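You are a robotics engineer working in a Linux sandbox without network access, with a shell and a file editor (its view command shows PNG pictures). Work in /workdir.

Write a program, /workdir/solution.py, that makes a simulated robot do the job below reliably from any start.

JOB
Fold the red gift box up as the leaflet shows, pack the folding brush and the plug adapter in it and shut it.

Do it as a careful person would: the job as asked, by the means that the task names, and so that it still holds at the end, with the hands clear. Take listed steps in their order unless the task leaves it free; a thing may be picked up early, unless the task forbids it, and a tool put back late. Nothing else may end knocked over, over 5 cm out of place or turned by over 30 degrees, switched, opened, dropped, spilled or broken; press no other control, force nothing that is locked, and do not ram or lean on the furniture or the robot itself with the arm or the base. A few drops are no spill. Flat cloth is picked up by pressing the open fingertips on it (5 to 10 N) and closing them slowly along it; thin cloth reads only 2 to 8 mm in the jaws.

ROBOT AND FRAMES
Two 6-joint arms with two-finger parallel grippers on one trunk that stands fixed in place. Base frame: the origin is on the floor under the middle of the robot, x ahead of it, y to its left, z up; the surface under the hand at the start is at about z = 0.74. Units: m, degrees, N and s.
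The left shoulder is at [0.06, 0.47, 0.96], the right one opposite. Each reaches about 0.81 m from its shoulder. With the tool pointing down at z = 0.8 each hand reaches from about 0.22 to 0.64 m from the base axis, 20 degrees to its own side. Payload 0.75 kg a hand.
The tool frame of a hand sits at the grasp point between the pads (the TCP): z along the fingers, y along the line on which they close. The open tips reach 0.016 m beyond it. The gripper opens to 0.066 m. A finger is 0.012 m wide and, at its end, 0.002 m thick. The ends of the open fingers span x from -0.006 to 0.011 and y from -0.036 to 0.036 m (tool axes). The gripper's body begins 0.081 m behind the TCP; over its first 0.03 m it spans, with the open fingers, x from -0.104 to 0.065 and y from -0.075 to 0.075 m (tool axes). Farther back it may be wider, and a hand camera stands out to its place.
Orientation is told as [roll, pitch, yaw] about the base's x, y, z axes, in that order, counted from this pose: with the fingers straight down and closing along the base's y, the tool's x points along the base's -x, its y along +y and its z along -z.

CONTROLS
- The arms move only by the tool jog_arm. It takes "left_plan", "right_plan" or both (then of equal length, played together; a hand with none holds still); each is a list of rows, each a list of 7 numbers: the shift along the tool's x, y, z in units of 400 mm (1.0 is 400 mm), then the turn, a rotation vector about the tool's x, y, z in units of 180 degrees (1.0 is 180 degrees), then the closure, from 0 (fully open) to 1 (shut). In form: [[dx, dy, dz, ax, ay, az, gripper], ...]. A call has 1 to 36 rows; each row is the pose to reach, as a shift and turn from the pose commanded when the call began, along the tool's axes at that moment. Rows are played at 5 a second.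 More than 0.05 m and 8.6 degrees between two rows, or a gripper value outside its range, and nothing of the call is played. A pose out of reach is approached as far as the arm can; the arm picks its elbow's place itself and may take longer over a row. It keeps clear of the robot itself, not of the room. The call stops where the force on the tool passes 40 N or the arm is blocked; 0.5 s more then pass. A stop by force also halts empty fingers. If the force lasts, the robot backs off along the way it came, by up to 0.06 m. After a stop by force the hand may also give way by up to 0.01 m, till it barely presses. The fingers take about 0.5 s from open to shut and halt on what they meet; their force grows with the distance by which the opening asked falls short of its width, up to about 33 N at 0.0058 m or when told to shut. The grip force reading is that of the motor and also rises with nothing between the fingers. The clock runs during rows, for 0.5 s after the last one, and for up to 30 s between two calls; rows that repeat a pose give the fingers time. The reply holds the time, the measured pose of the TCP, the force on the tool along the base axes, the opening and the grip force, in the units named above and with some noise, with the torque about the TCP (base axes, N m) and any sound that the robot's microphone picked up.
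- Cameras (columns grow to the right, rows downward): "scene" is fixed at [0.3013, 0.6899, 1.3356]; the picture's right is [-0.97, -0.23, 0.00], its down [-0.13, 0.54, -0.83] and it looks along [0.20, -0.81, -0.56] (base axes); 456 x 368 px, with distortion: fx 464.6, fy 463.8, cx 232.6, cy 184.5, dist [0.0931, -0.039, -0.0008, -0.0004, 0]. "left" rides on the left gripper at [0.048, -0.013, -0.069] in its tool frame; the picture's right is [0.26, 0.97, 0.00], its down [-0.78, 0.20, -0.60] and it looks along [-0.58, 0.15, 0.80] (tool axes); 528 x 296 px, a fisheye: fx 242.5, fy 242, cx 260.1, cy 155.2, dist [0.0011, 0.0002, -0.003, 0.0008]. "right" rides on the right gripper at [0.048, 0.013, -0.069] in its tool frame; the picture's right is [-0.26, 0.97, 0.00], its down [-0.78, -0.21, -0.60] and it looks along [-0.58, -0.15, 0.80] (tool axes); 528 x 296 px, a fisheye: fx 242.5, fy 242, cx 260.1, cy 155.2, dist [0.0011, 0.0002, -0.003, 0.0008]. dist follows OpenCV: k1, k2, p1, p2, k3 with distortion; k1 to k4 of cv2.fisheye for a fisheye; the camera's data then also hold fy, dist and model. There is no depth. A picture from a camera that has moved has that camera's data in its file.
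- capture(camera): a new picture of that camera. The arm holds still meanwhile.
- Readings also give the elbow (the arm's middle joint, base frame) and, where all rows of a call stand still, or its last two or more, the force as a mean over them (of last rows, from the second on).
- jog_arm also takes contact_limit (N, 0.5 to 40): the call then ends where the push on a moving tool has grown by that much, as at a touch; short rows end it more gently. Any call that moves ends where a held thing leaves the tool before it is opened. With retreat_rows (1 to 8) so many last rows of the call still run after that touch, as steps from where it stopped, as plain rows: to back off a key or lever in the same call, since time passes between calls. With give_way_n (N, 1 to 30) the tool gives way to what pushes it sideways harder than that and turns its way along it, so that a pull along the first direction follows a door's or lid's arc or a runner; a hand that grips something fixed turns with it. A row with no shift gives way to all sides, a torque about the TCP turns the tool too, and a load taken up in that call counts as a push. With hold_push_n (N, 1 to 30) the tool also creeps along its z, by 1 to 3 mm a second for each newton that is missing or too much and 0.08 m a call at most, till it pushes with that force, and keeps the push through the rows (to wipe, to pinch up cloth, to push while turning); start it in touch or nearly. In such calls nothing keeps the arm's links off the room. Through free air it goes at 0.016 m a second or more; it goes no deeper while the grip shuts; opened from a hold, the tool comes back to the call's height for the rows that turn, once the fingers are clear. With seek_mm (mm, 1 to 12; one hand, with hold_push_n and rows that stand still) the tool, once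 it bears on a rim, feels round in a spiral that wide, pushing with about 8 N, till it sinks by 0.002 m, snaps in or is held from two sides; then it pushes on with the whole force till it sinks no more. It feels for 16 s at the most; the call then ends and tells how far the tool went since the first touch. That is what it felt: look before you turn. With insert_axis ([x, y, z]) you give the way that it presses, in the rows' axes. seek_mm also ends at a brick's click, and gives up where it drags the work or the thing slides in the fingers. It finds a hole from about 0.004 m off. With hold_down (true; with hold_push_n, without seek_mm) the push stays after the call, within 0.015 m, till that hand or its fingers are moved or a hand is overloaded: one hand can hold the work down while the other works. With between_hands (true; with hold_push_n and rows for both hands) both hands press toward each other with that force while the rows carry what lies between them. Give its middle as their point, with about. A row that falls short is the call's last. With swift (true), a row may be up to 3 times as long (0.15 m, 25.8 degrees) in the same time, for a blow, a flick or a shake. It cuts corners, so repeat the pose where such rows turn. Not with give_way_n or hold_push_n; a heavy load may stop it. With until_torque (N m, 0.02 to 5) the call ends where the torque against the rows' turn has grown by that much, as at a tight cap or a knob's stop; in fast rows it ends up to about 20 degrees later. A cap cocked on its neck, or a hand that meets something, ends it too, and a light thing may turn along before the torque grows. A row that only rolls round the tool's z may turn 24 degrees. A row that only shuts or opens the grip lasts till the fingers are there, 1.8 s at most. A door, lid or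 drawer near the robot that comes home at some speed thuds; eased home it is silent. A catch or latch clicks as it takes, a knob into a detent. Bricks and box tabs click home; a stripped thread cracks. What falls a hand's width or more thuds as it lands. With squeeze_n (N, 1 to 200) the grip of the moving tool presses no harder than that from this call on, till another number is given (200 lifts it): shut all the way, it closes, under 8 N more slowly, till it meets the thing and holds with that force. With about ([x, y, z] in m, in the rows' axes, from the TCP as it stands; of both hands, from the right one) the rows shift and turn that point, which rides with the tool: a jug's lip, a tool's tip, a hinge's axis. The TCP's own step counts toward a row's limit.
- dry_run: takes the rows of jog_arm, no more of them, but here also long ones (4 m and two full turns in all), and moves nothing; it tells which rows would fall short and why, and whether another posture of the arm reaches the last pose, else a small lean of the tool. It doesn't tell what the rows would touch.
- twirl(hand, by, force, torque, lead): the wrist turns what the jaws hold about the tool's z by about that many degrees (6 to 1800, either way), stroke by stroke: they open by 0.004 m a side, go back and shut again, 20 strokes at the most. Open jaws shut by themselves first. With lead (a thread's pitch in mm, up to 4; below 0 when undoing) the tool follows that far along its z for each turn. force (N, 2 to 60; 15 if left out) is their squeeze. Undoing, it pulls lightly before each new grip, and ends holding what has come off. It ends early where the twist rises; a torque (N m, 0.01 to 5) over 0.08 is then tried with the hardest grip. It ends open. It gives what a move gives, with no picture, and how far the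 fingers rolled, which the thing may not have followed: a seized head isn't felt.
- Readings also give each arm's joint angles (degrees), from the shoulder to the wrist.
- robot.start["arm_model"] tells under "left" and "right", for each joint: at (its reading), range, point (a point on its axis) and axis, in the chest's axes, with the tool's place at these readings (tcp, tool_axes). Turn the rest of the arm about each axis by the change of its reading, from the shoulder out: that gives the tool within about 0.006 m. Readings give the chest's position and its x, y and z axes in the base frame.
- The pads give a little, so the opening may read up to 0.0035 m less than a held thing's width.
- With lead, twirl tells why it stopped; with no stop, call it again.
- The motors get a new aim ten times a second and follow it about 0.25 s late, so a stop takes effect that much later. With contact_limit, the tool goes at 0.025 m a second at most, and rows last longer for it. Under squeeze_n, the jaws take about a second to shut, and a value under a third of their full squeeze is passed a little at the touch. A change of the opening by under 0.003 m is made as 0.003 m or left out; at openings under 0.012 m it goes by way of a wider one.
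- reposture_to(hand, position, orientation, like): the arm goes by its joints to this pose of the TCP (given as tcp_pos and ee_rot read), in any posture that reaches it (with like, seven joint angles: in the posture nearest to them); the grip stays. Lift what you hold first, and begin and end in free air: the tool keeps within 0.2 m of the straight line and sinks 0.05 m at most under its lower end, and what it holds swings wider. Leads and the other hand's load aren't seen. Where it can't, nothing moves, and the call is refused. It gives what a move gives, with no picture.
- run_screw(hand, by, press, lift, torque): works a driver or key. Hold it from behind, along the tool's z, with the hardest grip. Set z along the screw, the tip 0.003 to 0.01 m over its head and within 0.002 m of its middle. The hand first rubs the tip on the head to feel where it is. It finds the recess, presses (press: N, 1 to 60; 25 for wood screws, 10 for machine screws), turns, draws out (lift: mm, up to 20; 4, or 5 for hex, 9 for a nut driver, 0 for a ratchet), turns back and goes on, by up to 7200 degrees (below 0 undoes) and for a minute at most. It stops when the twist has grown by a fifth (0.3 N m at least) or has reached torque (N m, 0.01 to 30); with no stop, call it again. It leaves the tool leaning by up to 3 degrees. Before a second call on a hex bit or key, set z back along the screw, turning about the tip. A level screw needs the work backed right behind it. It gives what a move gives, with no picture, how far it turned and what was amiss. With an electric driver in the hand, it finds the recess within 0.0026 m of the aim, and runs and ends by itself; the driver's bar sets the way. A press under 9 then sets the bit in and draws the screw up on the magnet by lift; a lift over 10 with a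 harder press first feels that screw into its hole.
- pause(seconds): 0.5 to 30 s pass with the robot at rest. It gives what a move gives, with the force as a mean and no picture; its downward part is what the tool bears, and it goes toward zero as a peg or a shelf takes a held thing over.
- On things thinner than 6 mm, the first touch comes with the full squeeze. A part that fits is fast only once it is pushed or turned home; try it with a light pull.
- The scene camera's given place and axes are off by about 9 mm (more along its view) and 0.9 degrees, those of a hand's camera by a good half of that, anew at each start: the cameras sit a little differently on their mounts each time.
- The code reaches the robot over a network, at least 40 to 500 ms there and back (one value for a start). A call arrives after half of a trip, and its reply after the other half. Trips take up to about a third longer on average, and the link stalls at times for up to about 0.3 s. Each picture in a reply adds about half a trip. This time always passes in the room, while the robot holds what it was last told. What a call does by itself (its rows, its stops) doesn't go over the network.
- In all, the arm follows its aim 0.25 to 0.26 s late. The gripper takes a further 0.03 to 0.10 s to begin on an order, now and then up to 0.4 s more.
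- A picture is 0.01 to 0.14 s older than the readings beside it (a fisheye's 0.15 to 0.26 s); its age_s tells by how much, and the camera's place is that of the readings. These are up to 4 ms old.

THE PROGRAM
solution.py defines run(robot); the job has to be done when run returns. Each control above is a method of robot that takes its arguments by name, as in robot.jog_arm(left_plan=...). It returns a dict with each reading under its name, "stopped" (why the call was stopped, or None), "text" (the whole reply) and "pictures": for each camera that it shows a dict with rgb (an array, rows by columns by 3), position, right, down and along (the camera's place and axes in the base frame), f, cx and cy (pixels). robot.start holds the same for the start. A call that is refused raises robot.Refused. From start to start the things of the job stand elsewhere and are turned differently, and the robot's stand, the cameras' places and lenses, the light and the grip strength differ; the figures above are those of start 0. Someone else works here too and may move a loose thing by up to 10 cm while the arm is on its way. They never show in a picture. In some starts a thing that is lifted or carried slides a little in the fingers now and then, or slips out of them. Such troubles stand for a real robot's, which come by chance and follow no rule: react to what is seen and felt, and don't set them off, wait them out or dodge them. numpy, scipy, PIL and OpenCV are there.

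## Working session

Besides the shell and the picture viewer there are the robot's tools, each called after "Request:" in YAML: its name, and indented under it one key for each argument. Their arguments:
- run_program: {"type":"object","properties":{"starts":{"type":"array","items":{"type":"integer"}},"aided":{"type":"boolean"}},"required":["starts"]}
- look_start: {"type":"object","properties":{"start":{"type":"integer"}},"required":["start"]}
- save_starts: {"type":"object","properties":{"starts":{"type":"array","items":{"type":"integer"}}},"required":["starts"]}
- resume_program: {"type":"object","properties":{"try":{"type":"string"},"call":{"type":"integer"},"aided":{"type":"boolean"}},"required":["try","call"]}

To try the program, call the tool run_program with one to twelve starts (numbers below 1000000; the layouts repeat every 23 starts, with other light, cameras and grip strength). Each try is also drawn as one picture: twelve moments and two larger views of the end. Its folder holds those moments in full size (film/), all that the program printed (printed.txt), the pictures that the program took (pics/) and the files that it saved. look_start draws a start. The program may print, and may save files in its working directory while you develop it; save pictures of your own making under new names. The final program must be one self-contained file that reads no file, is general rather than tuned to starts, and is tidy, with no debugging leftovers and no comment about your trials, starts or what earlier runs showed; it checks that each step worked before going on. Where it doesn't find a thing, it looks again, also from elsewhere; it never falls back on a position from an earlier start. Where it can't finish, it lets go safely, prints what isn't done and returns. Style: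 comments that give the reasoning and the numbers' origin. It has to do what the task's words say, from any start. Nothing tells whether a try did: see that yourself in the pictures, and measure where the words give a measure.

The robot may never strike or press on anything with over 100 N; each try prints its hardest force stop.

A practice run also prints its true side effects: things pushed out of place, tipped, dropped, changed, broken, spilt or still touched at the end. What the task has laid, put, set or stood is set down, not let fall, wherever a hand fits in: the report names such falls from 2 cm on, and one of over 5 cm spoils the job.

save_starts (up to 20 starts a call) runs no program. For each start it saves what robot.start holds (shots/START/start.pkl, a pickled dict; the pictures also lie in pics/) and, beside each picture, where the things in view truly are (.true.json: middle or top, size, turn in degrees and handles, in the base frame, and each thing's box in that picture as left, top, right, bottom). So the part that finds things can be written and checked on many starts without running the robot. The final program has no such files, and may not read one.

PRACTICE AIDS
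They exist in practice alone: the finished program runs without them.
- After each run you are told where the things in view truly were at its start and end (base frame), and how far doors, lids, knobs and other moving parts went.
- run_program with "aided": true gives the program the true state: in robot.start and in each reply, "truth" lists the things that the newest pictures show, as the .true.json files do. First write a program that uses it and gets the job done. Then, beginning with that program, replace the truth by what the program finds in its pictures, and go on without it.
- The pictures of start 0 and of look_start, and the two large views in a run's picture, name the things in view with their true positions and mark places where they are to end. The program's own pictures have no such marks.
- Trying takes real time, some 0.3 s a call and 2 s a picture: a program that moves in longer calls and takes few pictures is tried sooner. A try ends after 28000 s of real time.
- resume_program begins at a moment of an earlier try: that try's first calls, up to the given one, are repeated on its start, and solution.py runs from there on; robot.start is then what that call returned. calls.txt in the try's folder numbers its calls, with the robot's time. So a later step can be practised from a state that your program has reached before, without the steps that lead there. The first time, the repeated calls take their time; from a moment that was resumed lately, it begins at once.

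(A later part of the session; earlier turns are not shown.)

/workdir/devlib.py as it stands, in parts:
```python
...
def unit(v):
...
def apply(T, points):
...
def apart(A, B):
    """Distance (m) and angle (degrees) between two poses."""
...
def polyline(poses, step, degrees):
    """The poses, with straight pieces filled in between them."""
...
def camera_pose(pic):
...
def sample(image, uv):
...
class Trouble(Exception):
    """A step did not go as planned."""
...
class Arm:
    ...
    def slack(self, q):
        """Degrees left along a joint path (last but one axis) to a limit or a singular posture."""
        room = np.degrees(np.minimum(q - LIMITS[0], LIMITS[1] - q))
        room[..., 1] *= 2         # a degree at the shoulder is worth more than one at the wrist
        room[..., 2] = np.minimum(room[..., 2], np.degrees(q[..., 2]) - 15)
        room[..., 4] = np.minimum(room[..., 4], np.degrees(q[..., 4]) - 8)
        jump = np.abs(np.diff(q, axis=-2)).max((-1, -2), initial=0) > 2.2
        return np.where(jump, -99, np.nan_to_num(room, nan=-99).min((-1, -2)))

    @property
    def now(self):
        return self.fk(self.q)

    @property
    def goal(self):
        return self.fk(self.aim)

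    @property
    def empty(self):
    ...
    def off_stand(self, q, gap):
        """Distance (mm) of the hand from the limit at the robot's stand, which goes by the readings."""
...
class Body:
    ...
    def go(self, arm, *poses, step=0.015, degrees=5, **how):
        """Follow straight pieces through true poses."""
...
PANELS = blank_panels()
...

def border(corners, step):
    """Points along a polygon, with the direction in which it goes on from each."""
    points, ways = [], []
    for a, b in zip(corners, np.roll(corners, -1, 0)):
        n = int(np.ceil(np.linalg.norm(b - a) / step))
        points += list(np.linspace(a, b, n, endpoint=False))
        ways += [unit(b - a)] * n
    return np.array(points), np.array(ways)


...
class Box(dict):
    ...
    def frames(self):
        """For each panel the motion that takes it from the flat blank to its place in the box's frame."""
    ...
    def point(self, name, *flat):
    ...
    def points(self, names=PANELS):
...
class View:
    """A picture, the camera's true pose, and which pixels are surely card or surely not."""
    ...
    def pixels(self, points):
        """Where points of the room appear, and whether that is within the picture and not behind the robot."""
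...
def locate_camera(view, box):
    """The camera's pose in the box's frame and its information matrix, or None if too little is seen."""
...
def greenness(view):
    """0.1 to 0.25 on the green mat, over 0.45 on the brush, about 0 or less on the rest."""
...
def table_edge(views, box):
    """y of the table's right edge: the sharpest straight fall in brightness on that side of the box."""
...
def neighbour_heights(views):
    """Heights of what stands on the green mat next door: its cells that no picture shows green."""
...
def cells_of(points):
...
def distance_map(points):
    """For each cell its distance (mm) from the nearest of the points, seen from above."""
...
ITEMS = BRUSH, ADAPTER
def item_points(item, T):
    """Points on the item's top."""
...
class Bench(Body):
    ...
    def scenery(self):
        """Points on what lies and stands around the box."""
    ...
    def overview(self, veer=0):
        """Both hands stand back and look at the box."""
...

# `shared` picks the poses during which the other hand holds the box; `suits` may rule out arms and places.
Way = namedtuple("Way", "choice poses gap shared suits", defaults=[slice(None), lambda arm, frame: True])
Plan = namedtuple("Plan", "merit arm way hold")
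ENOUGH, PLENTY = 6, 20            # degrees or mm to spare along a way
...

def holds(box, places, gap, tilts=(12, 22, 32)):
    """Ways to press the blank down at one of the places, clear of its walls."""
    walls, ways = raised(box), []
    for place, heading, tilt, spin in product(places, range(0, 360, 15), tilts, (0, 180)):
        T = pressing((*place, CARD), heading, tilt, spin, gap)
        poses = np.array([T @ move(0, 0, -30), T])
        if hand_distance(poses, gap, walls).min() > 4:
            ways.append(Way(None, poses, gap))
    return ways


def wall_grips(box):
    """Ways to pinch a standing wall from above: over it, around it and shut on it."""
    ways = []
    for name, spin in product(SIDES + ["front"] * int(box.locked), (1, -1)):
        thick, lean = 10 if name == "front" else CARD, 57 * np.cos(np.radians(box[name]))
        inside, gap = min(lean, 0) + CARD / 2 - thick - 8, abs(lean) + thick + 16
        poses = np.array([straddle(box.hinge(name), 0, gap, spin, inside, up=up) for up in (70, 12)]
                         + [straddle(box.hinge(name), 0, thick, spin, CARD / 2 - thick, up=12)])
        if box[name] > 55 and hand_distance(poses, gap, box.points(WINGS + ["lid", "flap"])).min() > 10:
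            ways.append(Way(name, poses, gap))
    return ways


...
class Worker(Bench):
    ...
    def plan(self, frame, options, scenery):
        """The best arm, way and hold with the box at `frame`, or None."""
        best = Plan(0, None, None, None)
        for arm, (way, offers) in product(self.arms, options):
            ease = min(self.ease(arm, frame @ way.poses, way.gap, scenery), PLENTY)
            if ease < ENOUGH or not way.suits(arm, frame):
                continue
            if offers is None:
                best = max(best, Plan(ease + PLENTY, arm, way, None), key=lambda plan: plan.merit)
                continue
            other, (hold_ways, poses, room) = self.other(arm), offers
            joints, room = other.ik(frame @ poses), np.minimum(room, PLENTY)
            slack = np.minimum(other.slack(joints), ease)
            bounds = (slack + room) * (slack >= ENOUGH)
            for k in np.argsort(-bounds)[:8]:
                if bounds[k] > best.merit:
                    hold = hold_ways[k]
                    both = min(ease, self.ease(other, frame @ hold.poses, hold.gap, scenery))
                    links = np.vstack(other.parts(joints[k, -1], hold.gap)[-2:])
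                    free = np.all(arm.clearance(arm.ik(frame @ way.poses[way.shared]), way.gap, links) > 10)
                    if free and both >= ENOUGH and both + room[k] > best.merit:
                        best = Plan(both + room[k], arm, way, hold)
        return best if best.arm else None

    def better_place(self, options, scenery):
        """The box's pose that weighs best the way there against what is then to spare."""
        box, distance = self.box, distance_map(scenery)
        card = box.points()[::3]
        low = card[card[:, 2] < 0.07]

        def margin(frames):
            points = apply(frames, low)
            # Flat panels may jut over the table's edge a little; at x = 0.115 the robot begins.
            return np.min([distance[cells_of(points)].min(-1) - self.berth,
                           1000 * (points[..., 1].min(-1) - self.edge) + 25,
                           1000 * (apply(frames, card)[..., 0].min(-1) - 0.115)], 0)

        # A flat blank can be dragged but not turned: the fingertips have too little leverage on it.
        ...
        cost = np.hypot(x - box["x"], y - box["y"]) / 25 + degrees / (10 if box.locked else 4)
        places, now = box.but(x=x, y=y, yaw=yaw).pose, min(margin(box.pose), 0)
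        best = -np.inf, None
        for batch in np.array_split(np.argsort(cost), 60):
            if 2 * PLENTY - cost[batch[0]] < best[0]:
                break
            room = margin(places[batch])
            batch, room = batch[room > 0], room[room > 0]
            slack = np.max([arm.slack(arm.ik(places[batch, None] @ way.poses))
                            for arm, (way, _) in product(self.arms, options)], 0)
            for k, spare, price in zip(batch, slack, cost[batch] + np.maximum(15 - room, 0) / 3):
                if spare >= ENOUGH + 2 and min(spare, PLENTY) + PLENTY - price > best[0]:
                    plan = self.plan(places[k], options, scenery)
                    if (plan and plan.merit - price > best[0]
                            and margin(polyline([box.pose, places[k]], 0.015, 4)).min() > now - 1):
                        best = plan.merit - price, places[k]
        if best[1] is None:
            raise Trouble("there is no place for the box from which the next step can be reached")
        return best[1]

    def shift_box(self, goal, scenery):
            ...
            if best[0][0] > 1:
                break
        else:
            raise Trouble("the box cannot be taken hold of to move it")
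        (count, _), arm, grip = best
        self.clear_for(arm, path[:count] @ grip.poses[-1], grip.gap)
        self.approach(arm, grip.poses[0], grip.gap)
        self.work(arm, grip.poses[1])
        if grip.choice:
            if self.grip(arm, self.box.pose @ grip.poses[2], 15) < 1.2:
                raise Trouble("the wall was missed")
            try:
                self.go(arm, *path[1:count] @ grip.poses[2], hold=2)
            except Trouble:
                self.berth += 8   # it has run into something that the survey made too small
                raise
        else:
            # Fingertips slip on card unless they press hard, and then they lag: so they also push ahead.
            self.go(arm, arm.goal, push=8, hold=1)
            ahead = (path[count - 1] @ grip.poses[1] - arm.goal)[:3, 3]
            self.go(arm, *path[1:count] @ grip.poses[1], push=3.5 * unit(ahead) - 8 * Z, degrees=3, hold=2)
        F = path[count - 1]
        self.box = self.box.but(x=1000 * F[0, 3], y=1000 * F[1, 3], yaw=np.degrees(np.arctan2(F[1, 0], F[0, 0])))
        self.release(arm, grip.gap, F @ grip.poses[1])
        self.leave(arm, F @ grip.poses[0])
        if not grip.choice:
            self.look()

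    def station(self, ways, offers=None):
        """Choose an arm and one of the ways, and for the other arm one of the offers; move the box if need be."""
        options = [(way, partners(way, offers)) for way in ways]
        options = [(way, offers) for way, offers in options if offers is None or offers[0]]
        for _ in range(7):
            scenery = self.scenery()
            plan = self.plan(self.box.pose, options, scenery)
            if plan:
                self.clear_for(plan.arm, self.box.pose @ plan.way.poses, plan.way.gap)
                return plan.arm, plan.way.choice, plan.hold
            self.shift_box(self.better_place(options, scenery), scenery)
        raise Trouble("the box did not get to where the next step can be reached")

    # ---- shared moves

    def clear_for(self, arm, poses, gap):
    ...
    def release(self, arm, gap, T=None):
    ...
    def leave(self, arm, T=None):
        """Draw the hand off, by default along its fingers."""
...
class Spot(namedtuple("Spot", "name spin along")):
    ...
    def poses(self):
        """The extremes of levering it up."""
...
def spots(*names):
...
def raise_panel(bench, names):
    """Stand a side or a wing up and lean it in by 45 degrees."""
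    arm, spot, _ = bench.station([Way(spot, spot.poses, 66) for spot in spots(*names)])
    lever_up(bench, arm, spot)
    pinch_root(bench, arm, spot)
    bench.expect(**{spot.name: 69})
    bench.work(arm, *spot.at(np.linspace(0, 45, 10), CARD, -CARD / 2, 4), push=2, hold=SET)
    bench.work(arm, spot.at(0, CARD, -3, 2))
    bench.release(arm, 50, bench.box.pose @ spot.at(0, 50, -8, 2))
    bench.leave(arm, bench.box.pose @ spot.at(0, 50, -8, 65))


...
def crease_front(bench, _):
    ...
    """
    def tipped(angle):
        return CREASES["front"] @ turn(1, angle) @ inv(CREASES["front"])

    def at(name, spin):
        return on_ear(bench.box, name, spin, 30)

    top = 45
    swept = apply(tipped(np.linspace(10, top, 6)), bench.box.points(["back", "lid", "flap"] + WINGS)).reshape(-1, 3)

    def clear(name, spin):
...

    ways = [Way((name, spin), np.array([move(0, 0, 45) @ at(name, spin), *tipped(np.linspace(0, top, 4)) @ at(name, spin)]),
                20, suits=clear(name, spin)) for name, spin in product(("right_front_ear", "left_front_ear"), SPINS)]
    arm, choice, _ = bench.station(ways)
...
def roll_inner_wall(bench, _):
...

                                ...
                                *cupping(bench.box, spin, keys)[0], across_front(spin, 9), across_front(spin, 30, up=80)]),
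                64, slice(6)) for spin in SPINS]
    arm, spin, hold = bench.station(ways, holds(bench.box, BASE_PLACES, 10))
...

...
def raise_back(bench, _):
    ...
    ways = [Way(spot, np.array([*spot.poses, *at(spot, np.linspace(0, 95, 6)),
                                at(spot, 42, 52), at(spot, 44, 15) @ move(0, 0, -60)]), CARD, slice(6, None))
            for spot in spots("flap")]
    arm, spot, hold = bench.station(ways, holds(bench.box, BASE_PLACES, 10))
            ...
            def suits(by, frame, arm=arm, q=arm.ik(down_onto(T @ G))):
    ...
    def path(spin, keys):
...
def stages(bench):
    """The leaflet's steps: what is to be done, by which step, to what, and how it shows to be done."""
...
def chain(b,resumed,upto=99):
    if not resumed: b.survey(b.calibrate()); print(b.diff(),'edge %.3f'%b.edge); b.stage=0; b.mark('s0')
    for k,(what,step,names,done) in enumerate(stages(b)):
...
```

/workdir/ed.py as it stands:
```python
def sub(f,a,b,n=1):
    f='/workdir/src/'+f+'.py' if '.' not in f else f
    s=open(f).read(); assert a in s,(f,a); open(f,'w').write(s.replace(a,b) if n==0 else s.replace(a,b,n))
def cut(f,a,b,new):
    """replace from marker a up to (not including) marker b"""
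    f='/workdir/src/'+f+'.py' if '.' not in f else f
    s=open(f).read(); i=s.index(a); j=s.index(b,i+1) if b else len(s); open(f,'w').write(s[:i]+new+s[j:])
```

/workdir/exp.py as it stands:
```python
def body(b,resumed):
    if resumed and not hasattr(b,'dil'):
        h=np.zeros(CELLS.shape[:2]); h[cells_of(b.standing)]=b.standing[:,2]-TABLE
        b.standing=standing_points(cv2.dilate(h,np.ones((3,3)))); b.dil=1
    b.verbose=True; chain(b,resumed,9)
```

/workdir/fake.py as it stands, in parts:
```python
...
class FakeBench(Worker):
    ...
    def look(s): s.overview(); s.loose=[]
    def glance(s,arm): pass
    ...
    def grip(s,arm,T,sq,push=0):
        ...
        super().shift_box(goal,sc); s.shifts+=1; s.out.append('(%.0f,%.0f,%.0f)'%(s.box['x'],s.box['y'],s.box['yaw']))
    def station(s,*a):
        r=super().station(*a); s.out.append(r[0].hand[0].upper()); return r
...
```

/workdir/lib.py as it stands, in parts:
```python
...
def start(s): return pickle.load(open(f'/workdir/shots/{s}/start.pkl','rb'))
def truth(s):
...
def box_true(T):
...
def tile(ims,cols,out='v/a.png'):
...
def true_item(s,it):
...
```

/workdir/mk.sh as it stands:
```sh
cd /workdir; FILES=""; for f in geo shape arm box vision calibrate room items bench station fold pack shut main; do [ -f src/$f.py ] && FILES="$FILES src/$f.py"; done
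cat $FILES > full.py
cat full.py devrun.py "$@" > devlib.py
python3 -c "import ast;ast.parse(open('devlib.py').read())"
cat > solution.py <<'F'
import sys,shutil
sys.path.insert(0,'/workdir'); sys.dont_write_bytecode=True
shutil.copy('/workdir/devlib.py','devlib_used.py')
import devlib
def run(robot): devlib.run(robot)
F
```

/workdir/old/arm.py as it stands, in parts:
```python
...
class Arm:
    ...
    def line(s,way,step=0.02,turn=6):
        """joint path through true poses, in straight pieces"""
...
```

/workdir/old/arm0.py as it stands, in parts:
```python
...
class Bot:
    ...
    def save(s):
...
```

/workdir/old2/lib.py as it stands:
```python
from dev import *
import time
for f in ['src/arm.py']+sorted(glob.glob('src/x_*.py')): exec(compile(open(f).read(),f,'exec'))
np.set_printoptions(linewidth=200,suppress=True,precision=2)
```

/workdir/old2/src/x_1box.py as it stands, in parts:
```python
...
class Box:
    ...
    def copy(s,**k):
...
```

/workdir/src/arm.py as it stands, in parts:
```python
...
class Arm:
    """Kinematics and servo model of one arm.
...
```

View /workdir/v/a.png

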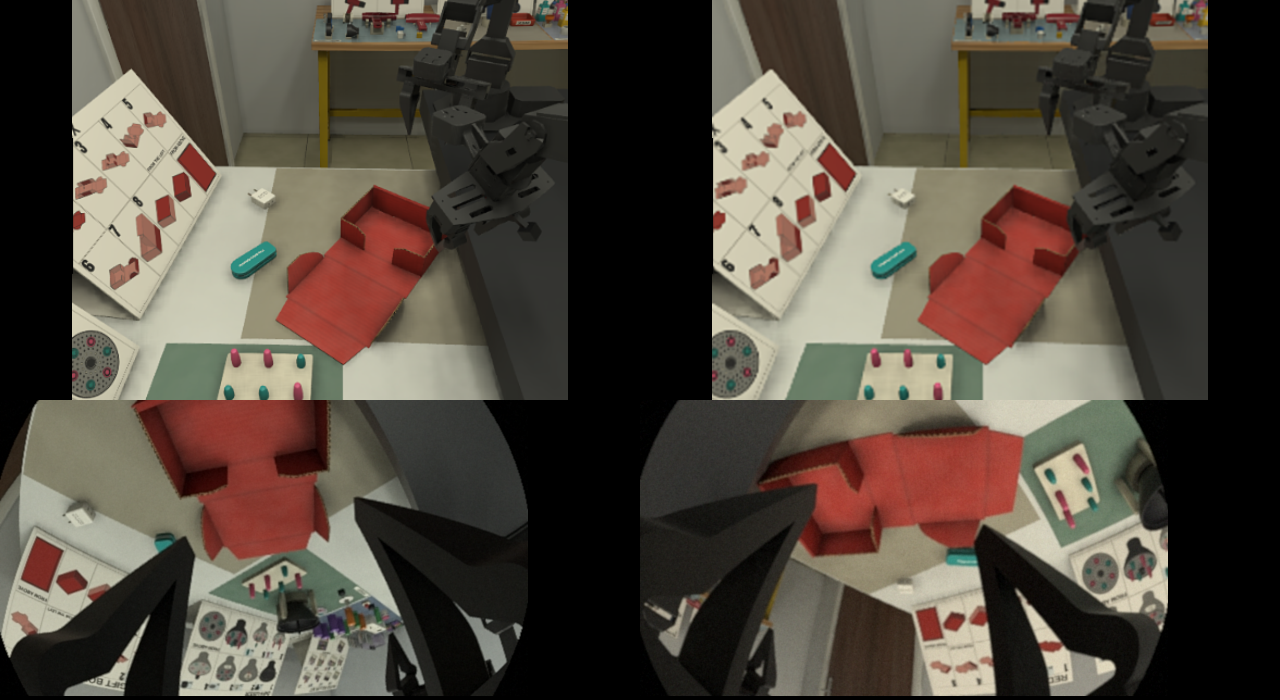

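```bash
cd /workdir && python3 - <<'E'
from ed import *
sub('station','''# `shared` picks the poses during which the other hand holds the box; `suits` may rule out arms and places.
Way = namedtuple("Way", "choice poses gap shared suits", defaults=[slice(None), lambda arm, frame: True])
''','''# `shared` picks the poses during which the other hand holds the box; `rising` names the panels
# that leave the table; `suits` may rule out arms and places.
Way = namedtuple("Way", "choice poses gap shared rising suits", defaults=[slice(None), (), lambda arm, frame: True])
''')
sub('station','''def holds(box''','''def off_stand(frames, points):
    """Distance (mm) of card from the robot's stand, which overhangs the table: only flat card fits under it."""
    return 1000 * (apply(frames, points)[..., 0].min(-1, initial=1) - STAND[0])


def holds(box''')
sub('station','''            if ease < ENOUGH or not way.suits(arm, frame):
''','''            if ease < ENOUGH or off_stand(frame, self.box.points(way.rising)) < 0 or not way.suits(arm, frame):
''')
sub('station','''            # Flat panels may jut over the table's edge a little; at x = 0.115 the robot begins.
''','''            # Flat panels may jut 25 mm over the table's edge, and reach 65 mm under the stand.
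''')
sub('station','''                           1000 * (apply(frames, card)[..., 0].min(-1) - 0.115)], 0)
''','''                           off_stand(frames, low) + 65, off_stand(frames, walls)], 0)
''')
sub('station','''        card = box.points()[::3]
        low = card[card[:, 2] < 0.07]
''','''        card = box.points()[::2]
        low = card[card[:, 2] < 0.07]
        walls = card[(card[:, 2] > 0.008) & (card[:, 2] < STAND[1] - TABLE)]
''')
sub('station','''            slack = np.max([arm.slack(arm.ik(places[batch, None] @ way.poses))
''','''            slack = np.max([arm.slack(arm.ik(places[batch, None] @ way.poses))
                            * (off_stand(places[batch], box.points(way.rising)[::2]) > 6)
''')
cut('station','''        if grip.choice:
            if self.grip''','''    def station''','''        F = path[count - 1]
        if grip.choice:
            if self.grip(arm, self.box.pose @ grip.poses[2], 15) < 1.2:
                raise Trouble("the wall was missed")
            try:
                self.go(arm, *path[1:count] @ grip.poses[2], hold=2)
            finally:
                if apart(arm.now, F @ grip.poses[2])[0] > 0.006:
                    self.berth += 8       # it has run into something that the survey made too small
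                self.box = self.box.at(arm.now @ inv(grip.poses[2]))
        else:
            # Fingertips slip on card unless they press hard, and then they lag: so they also push ahead.
            self.go(arm, arm.goal, push=8, hold=1)
            ahead = (F @ grip.poses[1] - arm.goal)[:3, 3]
            self.go(arm, *path[1:count] @ grip.poses[1], push=3.5 * unit(ahead) - 8 * Z, degrees=3, hold=2)
            self.box = self.box.at(F)
        self.release(arm, grip.gap, self.box.pose @ grip.poses[1])
        self.leave(arm, self.box.pose @ grip.poses[0])
        if not grip.choice:
            self.look()

''')
sub('box','''    @property
    def pose(self):''','''    def at(self, T):
        return self.but(x=1000 * T[0, 3], y=1000 * T[1, 3], yaw=np.degrees(np.arctan2(T[1, 0], T[0, 0])))

    @property
    def pose(self):''')
sub('box','''def border(''','''def family(name):
    """A panel and all that hang on it."""
    return [name] + [other for child, panel in PANELS.items() if panel.parent == name for other in family(child)]


def border(''')
sub('fold','[Way(spot, spot.poses, 66) for spot','[Way(spot, spot.poses, 66, rising=family(spot.name)) for spot')
sub('fold','''                20, suits=clear(name, spin)) for name, spin in product(("right_front_ear", "left_front_ear"), SPINS)]''','''                20, rising=PANELS, suits=clear(name, spin))
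            for name, spin in product(("right_front_ear", "left_front_ear"), SPINS)]''')
sub('fold','bench.box.points(["back", "lid", "flap"] + WINGS)','bench.box.points(family("back"))')
sub('fold','64, slice(6)) for spin','64, slice(6), family("front")) for spin')
sub('fold','CARD, slice(6, None))\n            for spot','CARD, slice(6, None),\n                family("back")) for spot')
sub('station','box.points(WINGS + ["lid", "flap"])','box.points(family("lid"))')
E
cat fake.py | head -120
```

```text
# kinematic stand-in: perfect tracking, no physics, no pictures
from lib import *
import traceback
class Rb:
    def __init__(s,st): s.start=st
class FakeBench(Worker):
    def __init__(s,n):
        super().__init__(Rb(start(n))); s.n=n; s.box=box_true(truth(n)); s.items={it.name:true_item(n,it) for it in ITEMS}; s.out=[]; s.rows=0; s.shifts=0
        T=truth(n); px,py=PEGS[n]; s.edge=py-.55
        H=np.zeros(CELLS.shape[:2]); x,y=CELLS[...,0]-px,CELLS[...,1]-py
        H[(x>-.03)&(x<.135)&(y>-.028)&(y<.085)]=.055; H[(x>-.03)&(y>.1)]=.12; s.standing=standing_points(H); s.reply={'text':'click','stopped':None}; s.low=(99,99)
    def together(s,tracks,hold=0,**o):
        for arm,J,gap,push in tracks:
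            if np.isnan(J).any(): raise Trouble('NaN')
            if gap is not None: arm.gap=float(np.ravel(gap)[-1]); arm.closure=closure_for(arm.gap)
            s.low=(min(s.low[0],arm.slack(np.array(J))),min(s.low[1],arm.off_stand(np.array(J),arm.gap).min()))
            arm.q=arm.aim=J[-1]
        s.rows+=len(J)+hold
    def sync(s,arm,q): pass
    def view(s,arm=None): return None
    def look(s): s.overview(); s.loose=[]
    def glance(s,arm): pass
    def anchor(s,*a): pass
    def note_item(s,*a): return True
    def grip(s,arm,T,sq,push=0):
        s.go(arm,T); arm.gap={8:5.5,10:3,25:39,6:9}[sq]; arm.closure=1; return arm.gap
    def shift_box(s,goal,sc):
        super().shift_box(goal,sc); s.shifts+=1; s.out.append('(%.0f,%.0f,%.0f)'%(s.box['x'],s.box['y'],s.box['yaw']))
    def station(s,*a):
        r=super().station(*a); s.out.append(r[0].hand[0].upper()); return r
    def park(s,arm): s.out.append('p'); super().park(arm)
def find_item(*a): return None,0
_f=fetch
def fetch(b,it): b.out.append('fetch'); _f(b,it)
import lib; lib.find_item=find_item; lib.fetch=fetch
def pegs(n):
    T=truth(n)
    for k,d in(('center button',(.015,-.26)),('air baffle',(-.005,-.34)),('diffuser bowl',(-.1,-.175)),('lamp lens',(.028,-.44))):
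        if k in T: return np.add(T[k]['centre'][:2],d)
    P=[t['centre'][:2] for c in('scene','left','right') for t in json.load(open(f'/workdir/shots/{n}/pics/000_{c}.true.json'))['things'] if 'finger' in t['name']]
    return np.min(P,0) if P else (.465,.195)
PEGS={n:pegs(n) for n in range(23)}
if __name__=='__main__':
  for n in map(int,sys.argv[1:]):
    b=FakeBench(n); t=time.time(); b.overview()
    for name,step,names,done in stages(b):
        b.out.append('|'+step.__name__[:1]+step.__name__.split('_')[1][:2])
        try:
            while todo:=[k for k in names if not done(k)]: step(b,todo); b.look()
        except Trouble as e: b.out.append('FAIL %s @%s'%(e,'/'.join(f.name for f in traceback.extract_tb(e.__traceback__)[1:]))); break
        if b.low[0]<1 or b.low[1]<0: b.out.append('LOW%.0f/%.0f'%b.low)
        b.low=(99,99)
    print(n,'%ds'%(time.time()-t),'shifts',b.shifts,'rows',b.rows,''.join(b.out),flush=True)
```

```bash
cd /workdir && python3 - <<'E'
from ed import *
cut('fake.py','    def grip(','    def shift_box','''    def grip(s,arm,T,sq,push=0):
        f=sys._getframe(1); n=f.f_code.co_name; s.go(arm,T)
        arm.gap=f.f_locals['span']+f.f_locals['inset'] if n=='stroke' else dict(press_home=8.6,take=39,crease_lid=9).get(n,2.2); arm.closure=1
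        if n=='press_home': s.clicks+=2
        return arm.gap
''')
sub('fake.py','def glance(s,arm): pass','def glance(s,arm,*a): pass')
sub('fake.py',"s.reply={'text':'click','stopped':None}","s.reply={'text':'click','stopped':None,'time_s':1}")
sub('fake.py',"H[(x>-.03)&(x<.135)&(y>-.028)&(y<.085)]=.055","H[(x>-.016)&(x<.125)&(y>-.018)&(y<.08)]=.055")
E
sh mk.sh exp.py; (python3 fake.py 0 1 2 3 4 5 6 7 8 9 10 11 > f1.txt 2>&1 &) ; (python3 fake.py 12 13 14 15 16 17 18 19 20 21 22 > f2.txt 2>&1 &); sleep 1; echo ok
```

```text
ok
```

Request:
resume_program:
  try: "078_start8"
  call: 561
  aided: true

```text
start 8: the program ran to its end; ended at 1302 s after 56 calls; force stops 4, the hardest at 43 N; side effects: none; picture: runs/080_start8/film.png
truly, at the start (base frame, m): red gift box middle [0.355, -0.144, 0.741], turned 2.0 degrees; folding brush middle [0.575, -0.019, 0.75], turned 47.0 degrees; red gift box inside top [0.355, -0.142, 0.743], turned 2.0 degrees; plug adapter middle [0.59, -0.214, 0.751], turned -128.0 degrees; red gift box lid middle [0.348, 0.041, 0.741], turned to -0.0 degrees (shut 90.0, open 0.0); red gift box back wall middle [0.352, -0.049, 0.741], turned to -0.0 degrees (shut 90.0, open 0.0); red gift box lid flap middle [0.344, 0.126, 0.741], turned to -0.0 degrees (shut 90.0, open 0.0); red gift box right lid wing middle [0.456, 0.049, 0.741], turned to 0.0 degrees (shut 90.0, open 0.0); red gift box left lid wing middle [0.24, 0.04, 0.741], turned to 0.0 degrees (shut 90.0, open 0.0); red gift box right back ear middle [0.472, -0.047, 0.741], turned to 0.0 degrees (shut 90.0, open 0.0); red gift box left back ear middle [0.232, -0.056, 0.741], turned to 0.0 degrees (shut 90.0, open 0.0); short finger middle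 [0.465, 0.195, 0.76], turned -90.0 degrees; red gift box inner wall middle [0.362, -0.302, 0.741], turned to -0.0 degrees (shut 90.0, open 0.0); red gift box wall top middle [0.361, -0.271, 0.741], turned to -0.0 degrees (shut 90.0, open 0.0); red gift box front wall middle [0.359, -0.239, 0.741], turned to -0.0 degrees (shut 90.0, open 0.0); red gift box right side middle [0.475, -0.139, 0.741], turned to -0.0 degrees (shut 90.0, open 0.0)
truly, at the end (base frame, m): red gift box middle [0.353, -0.106, 0.741], turned -10.0 degrees; folding brush middle [0.575, -0.019, 0.75], turned 47.0 degrees; red gift box inside top [0.353, -0.104, 0.743], turned -10.0 degrees; plug adapter middle [0.59, -0.214, 0.751], turned -128.0 degrees; red gift box wall top middle [0.342, -0.169, 0.799], turned to 82.4 degrees (shut 90.0, open 0.0); red gift box left side middle [0.263, -0.091, 0.77], turned to 90.1 degrees (shut 90.0, open 0.0); red gift box inner wall middle [0.343, -0.165, 0.771], turned to 96.8 degrees (shut 90.0, open 0.0); red gift box left lid wing middle [0.293, 0.095, 0.762], turned to 73.1 degrees (shut 90.0, open 0.0); red gift box front wall middle [0.342, -0.172, 0.77], turned to 89.6 degrees (shut 90.0, open 0.0); red gift box left back ear middle [0.303, -0.031, 0.77], turned to 85.8 degrees (shut 90.0, open 0.0); red gift box right front ear middle [0.404, -0.179, 0.77], turned to 89.6 degrees (shut 90.0, open 0.0); red gift box lid middle [0.384, 0.077, 0.742], turned to 0.0 degrees (shut 90.0, open 0.0); red gift box right side middle [0.443, -0.122, 0.77], turned to 89.5 degrees (shut 90.0, open 0.0); red gift box right back ear middle [0.425, -0.052, 0.77], turned to 85.3 degrees (shut 90.0, open 0.0); red gift box lid flap middle [0.398, 0.161, 0.742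], turned to 0.6 degrees (shut 90.0, open 0.0); red gift box back wall middle [0.369, -0.012, 0.741], turned to 0.0 degrees (shut 90.0, open 0.0)
truly, parts that move: red gift box lid turns from 90 (shut) to 0 (open) degrees: -0 at the start, -0 to -0 on the way, 0 at the end; red gift box back wall turns from 90 (shut) to 0 (open) degrees: -0 at the start, -0 to -0 on the way, 0 at the end; red gift box lid flap turns from 90 (shut) to 0 (open) degrees: -0 at the start, -0 to 0.8 on the way, 0.6 at the end; red gift box right lid wing turns from 90 (shut) to 0 (open) degrees: 0 at the start, 0 to 72.2 on the way, 72.2 at the end; red gift box left lid wing turns from 90 (shut) to 0 (open) degrees: 0 at the start, 0 to 73.2 on the way, 73.1 at the end; red gift box right back ear turns from 90 (shut) to 0 (open) degrees: 0 at the start, 0 to 85.3 on the way, 85.3 at the end; red gift box left back ear turns from 90 (shut) to 0 (open) degrees: 0 at the start, 0 to 85.8 on the way, 85.8 at the end; red gift box inner wall turns from 90 (shut) to 0 (open) degrees: -0 at the start, -0 to 98.9 on the way, 96.8 at the end
```

```bash
cd /workdir && cat runs/080_start8/dev.txt | sed 's/ [RL]W[=~]7[0-9]//g' | cut -c1-130 | head -14; sleep 200; cat f1.txt f2.txt
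```

```text
== 7 raise the flap and the back wall
564  glance r 0.000 0.8 0.7 0.1 
565      r off -0,1,0 tips -0.3,-48.2,15.1 -0.5,-76.0,15.0 F 0,2,3 gap 27.8 (352 -110 -9.0)
566      r off 0,-0,-0 tips -0.3,-61.3,14.7 -0.4,-69.9,14.7 F -3,-5,2 gap 8.6 (354 -107 -8.9)
567      r off 1,-0,-0 tips -0.7,-61.3,14.7 -0.8,-69.9,14.7 F -3,-6,2 gap 8.6 (354 -107 -8.8)
567   grip r off 1,-0,-0 tips -0.7,-61.3,14.7 -0.8,-69.9,14.7 F -3,-6,2 gap 8.6 (354 -107 -8.8)
    568 NOTE stopped in row 8 (right hand): the force on the tool passed its limit at 41 N (the readings are from after the stop);
568      r off 0,0,0 tips -1.0,-61.4,13.8 -0.8,-70.4,14.5 F 1,1,4 gap 9.1 (351 -106 -9.4)
Starting the step over: the arm was stopped: stopped in row 8 (right hand): the force on the tool passed its limit at 41 N (the re
569      r off 2,4,2 tips 0.2,-48.9,15.2 0.7,-74.1,16.7 F -1,-2,-2 gap 25.2 (351 -106 -9.4)
570      r off 3,4,8 tips 2.3,-45.7,61.5 2.8,-70.9,62.7 F 0,-1,-4 gap 25.2 (351 -106 -9.4)
575 look 0.003 0.003 (350 -106 -10.0) | err -1 -0 -0.6 
578  glance r 0.000 0.9 0.4 0.3 
579      r off 0,1,1 tips -0.4,-49.1,15.9 -0.5,-76.9,15.9 F -0,1,1 gap 27.8 (351 -106 -9.4)
0 23s shifts 6 rows 3508 |rpaR(370,-130,-20)pR|osipRR|feaRpRR(355,-150,-10)R|cfrRp|rin(355,-130,-10)Rpp|pta|rpaL(340,-110,-0)pL|rba(325,10,-0)pL|pitfetchLR|cliLp|tli(385,30,80)L|pliL
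1 11s shifts 3 rows 1588 |rpaRpR|osiRpR|feapLRR(310,-70,-40)R|cfr(370,-50,-10)Rp|rin(370,-10,0)RpFAIL the right arm has no free way @roll_inner_wall/hold/approach/reach/park/park/reach
2 30s shifts 7 rows 3594 |rpaR(400,-170,-0)R|osiRpR|feaRRpR(355,-170,0)R|cfrRp|rin(340,-110,0)Rpp|pta|rpaL(325,-270,-20)R|rbap(295,-50,-10)pL|pitfetchRR|cliLp|tli(370,17,65)(385,30,80)pL|pliL
3 42s shifts 5 rows 3501 |rpaR(415,-110,-10)R|osipRR|feaRpRR(310,-10,-10)ppL|cfrRp|rinRp|pta|rpaL(325,-70,-20)L|rbapL|pitfetchLR|cliLp|tli(373,25,59)p(385,50,80)L|pliL
4 22s shifts 9 rows 2999 |rpaL(350,-44,34)p(370,-70,30)R|osiR(355,-110,30)R|feaRR(400,-110,30)pR(355,-50,30)pL|cfr(415,-90,30)Rp|rinRp|pta|rpa(370,-110,30)L(325,-270,-20)R|rbap(295,-50,-10)pL|pitfetchFAIL the folding brush lies where no hand can take it @pack_item/fetch/fetch
5 17s shifts 5 rows 2795 |rpapLL|osiLpL|feaLpLR(355,-90,30)Rp|cfr(400,-110,20)Rp|rin(385,-90,20)Rpp|pta|rpaL(400,-90,-0)L|rba(340,-30,-10)pL|pitfetchFAIL the folding brush lies where no hand can take it @pack_item/fetch/fetch
6 11s shifts 4 rows 1591 |rpaR(370,-30,-40)pR|osiLR|feaRpLR(310,-70,-40)R|cfr(370,-50,-10)Rp|rin(370,-10,0)RpFAIL the right arm has no free way @roll_inner_wall/hold/approach/reach/park/park/reach
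7 3s shifts 1 rows 288 |rpa(295,-70,-29)RFAIL there is no place for the box from which the next step can be reached @raise_panel/station/station/better_place
8 21s shifts 7 rows 3501 |rpaR(400,-170,0)R|osiRpR|feaRRpR(355,-170,0)R|cfrRp|rin(340,-110,0)Rpp|pta|rpaL(325,-270,-20)R|rbap(295,-50,-10)pL|pitfetchRR|cliLp|tli(370,17,65)(385,30,80)pL|pliL
9 24s shifts 7 rows 3671 |rpaR(385,-170,-20)pR|osiRpR|feaRRpRR|cfrRp|rin(370,-130,-10)Rp|pta|rpa(370,-130,10)pL(325,-270,-20)R|rbap(295,-50,-10)pL|pitfetchLpRLOW-1/22|cliLp|tli(370,17,65)(385,30,80)pL|pliL
10 30s shifts 6 rows 3544 |rpaRpR|osiRR|feaRRpR(370,-210,-20)R|cfrRp|rin(340,-170,-0)Rp|pta|rpa(340,-170,10)pL(325,-270,-20)pR|rbap(310,-30,0)pL|pitfetchLR|cliLp|tli(364,6,81)pL|pliL
11 17s shifts 7 rows 2985 |rpaR(378,-64,6)(400,-70,10)RLOW-0/26|osiR(370,-90,10)R|feaRRpR(310,-50,10)pL|cfr(370,-50,10)Rp|rinRp|pta|rpaL(400,-90,-0)L|rba(325,-70,-20)pL|pitfetchLFAIL the left arm has no free way @pack_item/carry/move_there/reach
12 1s shifts 0 rows 253 |rpaRFAIL there is no place for the box from which the next step can be reached @raise_panel/station/station/better_place
13 23s shifts 8 rows 3622 |rpaR(400,-130,10)R|osiRR|feaRRpR(340,-150,10)R|cfr(370,-150,10)Rp|rin(370,-130,10)Rp|pta|rpaL(325,-270,-20)R|rbap(295,-50,-10)pL|pitRR|cliLp|tli(370,17,65)(385,30,80)pL|pliL
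14 19s shifts 7 rows 3625 |rpaR(400,-90,-0)R|osipRR|feaRpRR(340,-10,-0)pLLOW-1/30|cfrRp|rinRp|pta|rpa(340,-30,-0)L(400,-70,-0)L|rba(340,-10,-10)pL|pitfetchRfetchR|cliLp|tli(372,32,53)p(385,50,80)L|pliL
15 26s shifts 7 rows 3727 |rpaR(355,-30,30)pL|osiR(355,10,30)pL|feaLRp(385,10,30)L(340,-30,20)pR|cfr(400,-30,20)RpLOW35/-3|rinRp|pta|rpaL(400,-30,-0)pL|rbapL|pitfetchLfetchR|cliLp|tli(385,50,80)pL|pliL
16 39s shifts 7 rows 3580 |rpaR(389,-152,-0)pR|osipRR|feaRRpR(355,-170,-0)R|cfrRp|rin(340,-110,0)Rpp|pta|rpaL(325,-270,-20)R|rbap(295,-50,-10)pL|pitfetchLpRLOW-1/22|cliLp|tli(370,17,65)(385,30,80)pL|pliL
17 16s shifts 4 rows 3561 |rpapLL|osipLL|feaLRpL(340,-30,20)pR|cfr(400,-30,20)RpLOW35/-3|rinRp|pta|rpaL(400,-30,0)pL|rbapL|pitfetchLR|cliLp|tli(385,50,80)pL|pliL
18 24s shifts 7 rows 3683 |rpaR(400,-170,20)R|osiRR|feaRRpR(400,-210,20)R|cfrRp|rin(370,-170,20)Rp|pta|rpaL(325,-270,-20)pR|rbap(310,-30,0)pL|pitfetchLfetchRLOW0/41|cliLp|tli(362,5,78)(370,10,90)pL|pliL
19 18s shifts 9 rows 3785 |rpaR(340,-150,20)pRLOW14/-3|osiRR|feaRR(385,-150,20)pR(340,-150,10)R|cfr(370,-150,10)Rp|rin(370,-130,10)Rp|pta|rpaL(400,-110,-0)L|rba(325,-30,-10)pL|pitfetchLfetchR|cliLp|tli(369,29,56)p(385,50,80)L|pliL
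20 27s shifts 6 rows 3493 |rpaR(400,-70,-0)R|osipR(370,-70,-0)R|feaRpRR(340,-10,-0)pLLOW-1/22|cfrRp|rinRp|pta|rpaL(340,-10,-20)L|rbapL|pitLR|cliLp|tli(373,34,54)p(385,50,80)L|pliL
21 28s shifts 8 rows 3583 |rpaR(385,-150,-20)pR|osipRR|feaRpRRp(370,-170,-10)Rp|cfrRp|rin(370,-130,-10)Rp|pta|rpa(370,-130,10)pL(325,-270,-20)R|rbap(295,-50,-10)pL|pitRR|cliLp|tli(370,17,65)(385,30,80)pL|pliL
22 20s shifts 9 rows 3008 |rpa(370,-90,37)R(355,-30,30)pL|osiR(355,10,30)pL|feaLRp(385,10,30)L(370,-90,30)Rp|cfr(415,-110,30)Rp|rinRp|pta|rpa(415,-150,30)L(400,-290,0)R|rbap(328,-2,0)pLLOW1/30|pitfetchFAIL the folding brush lies where no hand can take it @pack_item/fetch/fetch
```

```bash
cd /workdir && cat > draw.py <<'E'
from fake import *
from PIL import Image,ImageDraw
def draw(b,extra=()):
    im=Image.new('RGB',(480,400),'white'); d=ImageDraw.Draw(im)
    def uv(p): p=np.asarray(p); return np.c_[(0.45-p[...,1].ravel())*500,(0.85-p[...,0].ravel())*500]
    for u,v in uv(b.standing): d.point((u,v),'green')
    for it in ITEMS:
        if it.name in b.items:
            for u,v in uv(item_points(it,b.items[it.name])): d.point((u,v),'blue')
    for B,c in [(b.box,'red')]+[(e,'orange') for e in extra]:
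        fr=B.frames()
        for n,p in PANELS.items():
            P=uv(apply(B.pose@fr[n],np.c_[p.corners,0*p.corners[:,0]]/1000)); d.line([tuple(x) for x in P]+[tuple(P[0])],c)
    d.line([(0,(.85-.18)*500),(480,(.85-.18)*500)],'black'); d.line([((.45-b.edge)*500,0),((.45-b.edge)*500,400)],'black')
    d.text((5,5),str(b.n),'black'); return im
def until_fail(n,upto=99):
    b=FakeBench(n); b.overview()
    for k,(name,step,names,done) in enumerate(stages(b)[:upto]):
        try:
            while todo:=[k for k in names if not done(k)]: step(b,todo); b.look()
        except Trouble as e: print(n,name,e); b.fail=(step,todo); break
    return b
def sheet(ims,name='v/a.png',cols=3):
    W=Image.new('RGB',(480*cols,400*((len(ims)+cols-1)//cols)),'white')
    for i,im in enumerate(ims): W.paste(im,(480*(i%cols),400*(i//cols)))
    W.save(name)
if __name__=='__main__':
    bs=[until_fail(int(n)) for n in sys.argv[1:]]; sheet([draw(b) for b in bs])
    import pickle
    for b in bs: b.fail=(b.fail[0].__name__,b.fail[1]) if hasattr(b,'fail') else None; pickle.dump(b,open(f'v/fail{b.n}.pkl','wb'))
E
python3 - <<'E'
from ed import *
sub('station','card = box.points()[::2]\n','card = box.points()\n')
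sub('station','polyline([box.pose, places[k]], 0.015, 4)','polyline([box.pose, places[k]], 0.005, 1)')
E
sh mk.sh exp.py; python3 draw.py 7 12 4 5 22 11
```

```text
7 raise the sides there is no place for the box from which the next step can be reached
12 raise the sides there is no place for the box from which the next step can be reached
4 pack the brush and the adapter the folding brush lies where no hand can take it
5 pack the brush and the adapter the folding brush lies where no hand can take it
22 pack the brush and the adapter the folding brush lies where no hand can take it
11 pack the brush and the adapter the left arm has no free way
```

View /workdir/v/a.png

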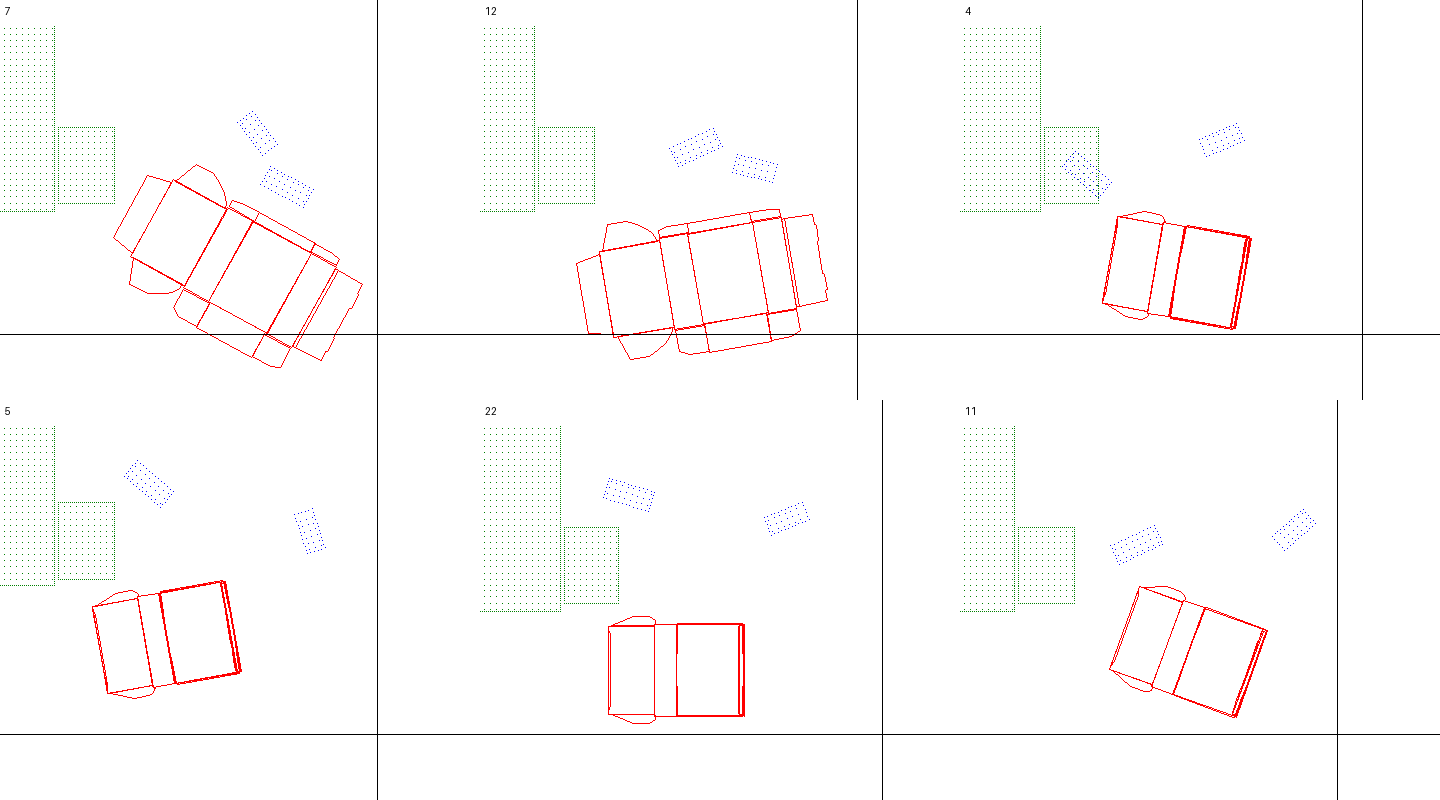

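```bash
cd /workdir && cat lib.py | cut -c1-200 | head -50; cat > t.py <<'E'
from draw import *
import pickle
for n in (7,12):
    b=pickle.load(open(f'v/fail{n}.pkl','rb')); print(n,dict(b.box),len(wall_grips(b.box)))
    ways=[Way(spot, spot.poses, 66, rising=family(spot.name)) for spot in spots(*b.fail[1])]
    sc=b.scenery(); d=distance_map(sc); card=b.box.points()
    for yaw in (-30,-20,-10,0,10,20):
        row=''
        for x in range(310,440,15):
            best='.'
            for y in range(-250,60,20):
                F=b.box.but(x=x,y=y,yaw=yaw).pose; m=d[cells_of(apply(F,card))].min()
                p=b.plan(F,[(w,None) for w in ways],sc)
                if p and best=='.': best='o'
                if p and m>4 and apply(F,card)[:,1].min()>b.edge-.025: best='X'
            row+=best
        print(yaw,row)
E
python3 t.py
```

```text
import json,pickle,glob,time,sys
from PIL import Image
for f in 'geo shape arm box vision'.split()+[f for f in 'calibrate room items bench station fold pack shut main'.split() if glob.glob(f'/workdir/src/{f}.py')]: exec(compile(open(f'/workdir/src/{f}.py'
np.set_printoptions(linewidth=200,suppress=True,precision=2)
def start(s): return pickle.load(open(f'/workdir/shots/{s}/start.pkl','rb'))
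def truth(s):
    T={}
    for c in ['scene','left','right']:
        for t in json.load(open(f'/workdir/shots/{s}/pics/000_{c}.true.json'))['things']: T.setdefault(t['name'],t)
    return T
def box_true(T):
    b=T['red gift box']; a=b['yaw']; c=np.array(b['centre'])
    if 'red gift box lid flap' in T:
        v=np.array(T['red gift box lid flap']['pivot'])-b['centre']; a=np.degrees(np.arctan2(-v[0],v[1]))
    return Box(x=c[0]*1000,y=c[1]*1000,yaw=a)
def draw(box,view,k=2,camera=None):
    im=cv2.resize(view.pic['rgb'],None,fx=k,fy=k,interpolation=cv2.INTER_CUBIC); fr=panel_frames(box,view.camera if camera is None else camera)
    hid=cv2.resize(1-view.open,None,fx=k,fy=k)>.5; im[hid]=im[hid]//2+np.uint8([0,0,60])
    uv=project(view.pic,on_panels(fr,EDGE_PANEL,np.c_[EDGE_START,edge_height(fr,0)]))
    for p in np.split(uv,EDGE_CUTS): cv2.polylines(im,[np.round(((np.clip(p,-900,1500)+.5)*k-.5)*16).astype(np.int32)],True,(0,255,0),1,cv2.LINE_AA,4)
    return im
def tile(ims,cols,out='v/a.png'):
    h=max(i.shape[0] for i in ims); w=max(i.shape[1] for i in ims); W=np.zeros((h*((len(ims)+cols-1)//cols),w*cols,3),np.uint8)
    for j,i in enumerate(ims): W[j//cols*h:j//cols*h+i.shape[0],j%cols*w:j%cols*w+i.shape[1]]=i
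    Image.fromarray(W).save(out)
def load_views(run):
    L=pickle.load(open(glob.glob(f'/workdir/runs/{run}*/log.pkl')[0] if '_' not in run else f'/workdir/runs/{run}/log.pkl','rb')); out=[]
    s=int(run.split('start')[1])%23; arms={h:Arm(h,start(s)) for h in('left','right')}
    for e in L:
        v=View(e['pic'],e['camera']); v.open=np.unpackbits(e['open'])[:v.open.size].reshape(v.open.shape).astype(float); v.vote=(v.vote*v.open).astype(np.float32); v.e=e; out.append(v)
    return out
def true_item(s,it):
    t=truth(s%23)[it.name]; return pose(p=[*t['centre'][:2],TABLE])@turn(2,t['yaw']+(90 if it is ADAPTER else 0))@move(-9*(it is ADAPTER),0,0)
7 {'x': np.float64(295.0), 'y': np.float64(-70.0), 'yaw': np.float64(-28.851508448866863), 'right_side': 69} 2
-30 ....ooooo
-20 ....ooooo
-10 .....oooo
0 ......ooo
10 .....oooo
20 ....ooooo
12 {'x': np.float64(303.0), 'y': np.float64(-46.0), 'yaw': np.float64(9.806092759897087), 'right_side': 69} 2
-30 ....ooooo
-20 ....ooooo
-10 .....oooo
0 ......ooo
10 .....oooo
20 ....ooooo
```

```bash
cd /workdir && cat > t.py <<'E'
from lib import *
import pickle
out={}; ims=[]
for n in range(23):
    st=start(n); arms=[Arm(h,st) for h in('left','right')]
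    parts=[p for a in arms for p in a.parts(a.q,66)]
    pic=dict(st['pictures']['scene'],arm=None); v=View(pic,camera_pose(pic),parts)
    # correct the scene camera by the true box
    box=box_true(truth(n)); r=locate_camera(v,box)
    if r: v.camera=box.pose@r[0]
    uv,seen=v.pixels(CELLS); top=np.stack([sample(v.rgb[...,k],uv) for k in range(3)],-1)*seen[...,None]
    im=top[::-1,::-1].astype(np.uint8)[10:140,60:170].copy()
    im=cv2.resize(im,None,fx=2,fy=2,interpolation=cv2.INTER_CUBIC); cv2.putText(im,str(n),(180,20),0,.6,(255,0,0),2); ims.append(im)
    g=v.at(greenness(v),CELLS); mat=np.uint8((g>.075)&(g<.35)); mat=cv2.morphologyEx(mat,cv2.MORPH_OPEN,np.ones((3,3)))
    c,_,bx,_=cv2.connectedComponentsWithStats(mat); bx=bx[1:][bx[1:,4]>150]
    H=neighbour_heights([v]); H[~seen]=np.where(H[~seen]>.1,.12,0)
    P=CELLS[(H>0)&(H<.1)&seen]
    print(n,'mat y0 %.3f x0 %.3f x1 %.3f'%(bx[:,0].min()*.004-.7,bx[:,1].min()*.004,(bx[:,1]+bx[:,3]).max()*.004) if len(bx) else None,'edge %.3f'%table_edge([v],box), [ (it.name[:4],np.round(true_item(n,it)[:2,3],2).tolist()) for it in ITEMS])
tile(ims,6)
E
python3 t.py
```

```text
0 mat y0 0.160 x0 0.404 x1 0.692 edge -0.352 [('fold', [0.6, 0.07]), ('plug', [0.5, -0.23])]
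1 mat y0 0.256 x0 0.488 x1 0.744 edge -0.252 [('fold', [0.57, -0.18]), ('plug', [0.65, 0.15])]
2 mat y0 0.156 x0 0.404 x1 0.696 edge -0.352 [('fold', [0.57, -0.03]), ('plug', [0.56, -0.27])]
3 mat y0 0.208 x0 0.452 x1 0.740 edge -0.300 [('fold', [0.62, 0.12]), ('plug', [0.59, -0.16])]
4 mat y0 0.256 x0 0.464 x1 0.740 edge -0.252 [('fold', [0.5, 0.2]), ('plug', [0.57, -0.07])]
5 mat y0 0.208 x0 0.456 x1 0.744 edge -0.304 [('fold', [0.68, 0.15]), ('plug', [0.59, -0.17])]
6 mat y0 0.256 x0 0.452 x1 0.744 edge -0.696 [('fold', [0.65, 0.1]), ('plug', [0.62, -0.14])]
7 mat y0 0.208 x0 0.404 x1 0.696 edge -0.300 [('fold', [0.48, -0.12]), ('plug', [0.58, -0.07])]
8 mat y0 0.160 x0 0.404 x1 0.692 edge -0.352 [('fold', [0.57, -0.02]), ('plug', [0.58, -0.21])]
9 None edge -0.304 [('fold', [0.61, 0.05]), ('plug', [0.56, -0.15])]
10 mat y0 0.340 x0 0.400 x1 0.688 edge -0.396 [('fold', [0.58, 0.06]), ('plug', [0.6, -0.23])]
11 mat y0 0.208 x0 0.404 x1 0.692 edge -0.304 [('fold', [0.58, 0.05]), ('plug', [0.59, -0.22])]
12 mat y0 0.208 x0 0.404 x1 0.692 edge -0.304 [('fold', [0.56, 0.02]), ('plug', [0.51, -0.1])]
13 mat y0 0.160 x0 0.404 x1 0.692 edge -0.352 [('fold', [0.61, -0.18]), ('plug', [0.59, -0.07])]
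14 mat y0 0.212 x0 0.588 x1 0.740 edge -0.304 [('fold', [0.58, -0.01]), ('plug', [0.66, -0.23])]
15 mat y0 0.256 x0 0.616 x1 0.744 edge -0.252 [('fold', [0.6, 0.09]), ('plug', [0.62, -0.05])]
16 mat y0 0.160 x0 0.404 x1 0.692 edge -0.352 [('fold', [0.6, 0.08]), ('plug', [0.55, -0.18])]
17 mat y0 0.260 x0 0.452 x1 0.740 edge -0.252 [('fold', [0.62, 0.16]), ('plug', [0.61, -0.15])]
18 mat y0 0.108 x0 0.404 x1 0.544 edge -0.404 [('fold', [0.55, 0.03]), ('plug', [0.56, -0.08])]
19 mat y0 0.160 x0 0.452 x1 0.740 edge -0.352 [('fold', [0.59, 0.05]), ('plug', [0.69, -0.23])]
20 mat y0 0.260 x0 0.452 x1 0.740 edge -0.252 [('fold', [0.59, 0.16]), ('plug', [0.56, -0.09])]
21 mat y0 0.456 x0 0.648 x1 0.688 edge -0.300 [('fold', [0.58, -0.12]), ('plug', [0.54, -0.22])]
22 None edge -0.252 [('fold', [0.66, 0.15]), ('plug', [0.61, -0.16])]
```

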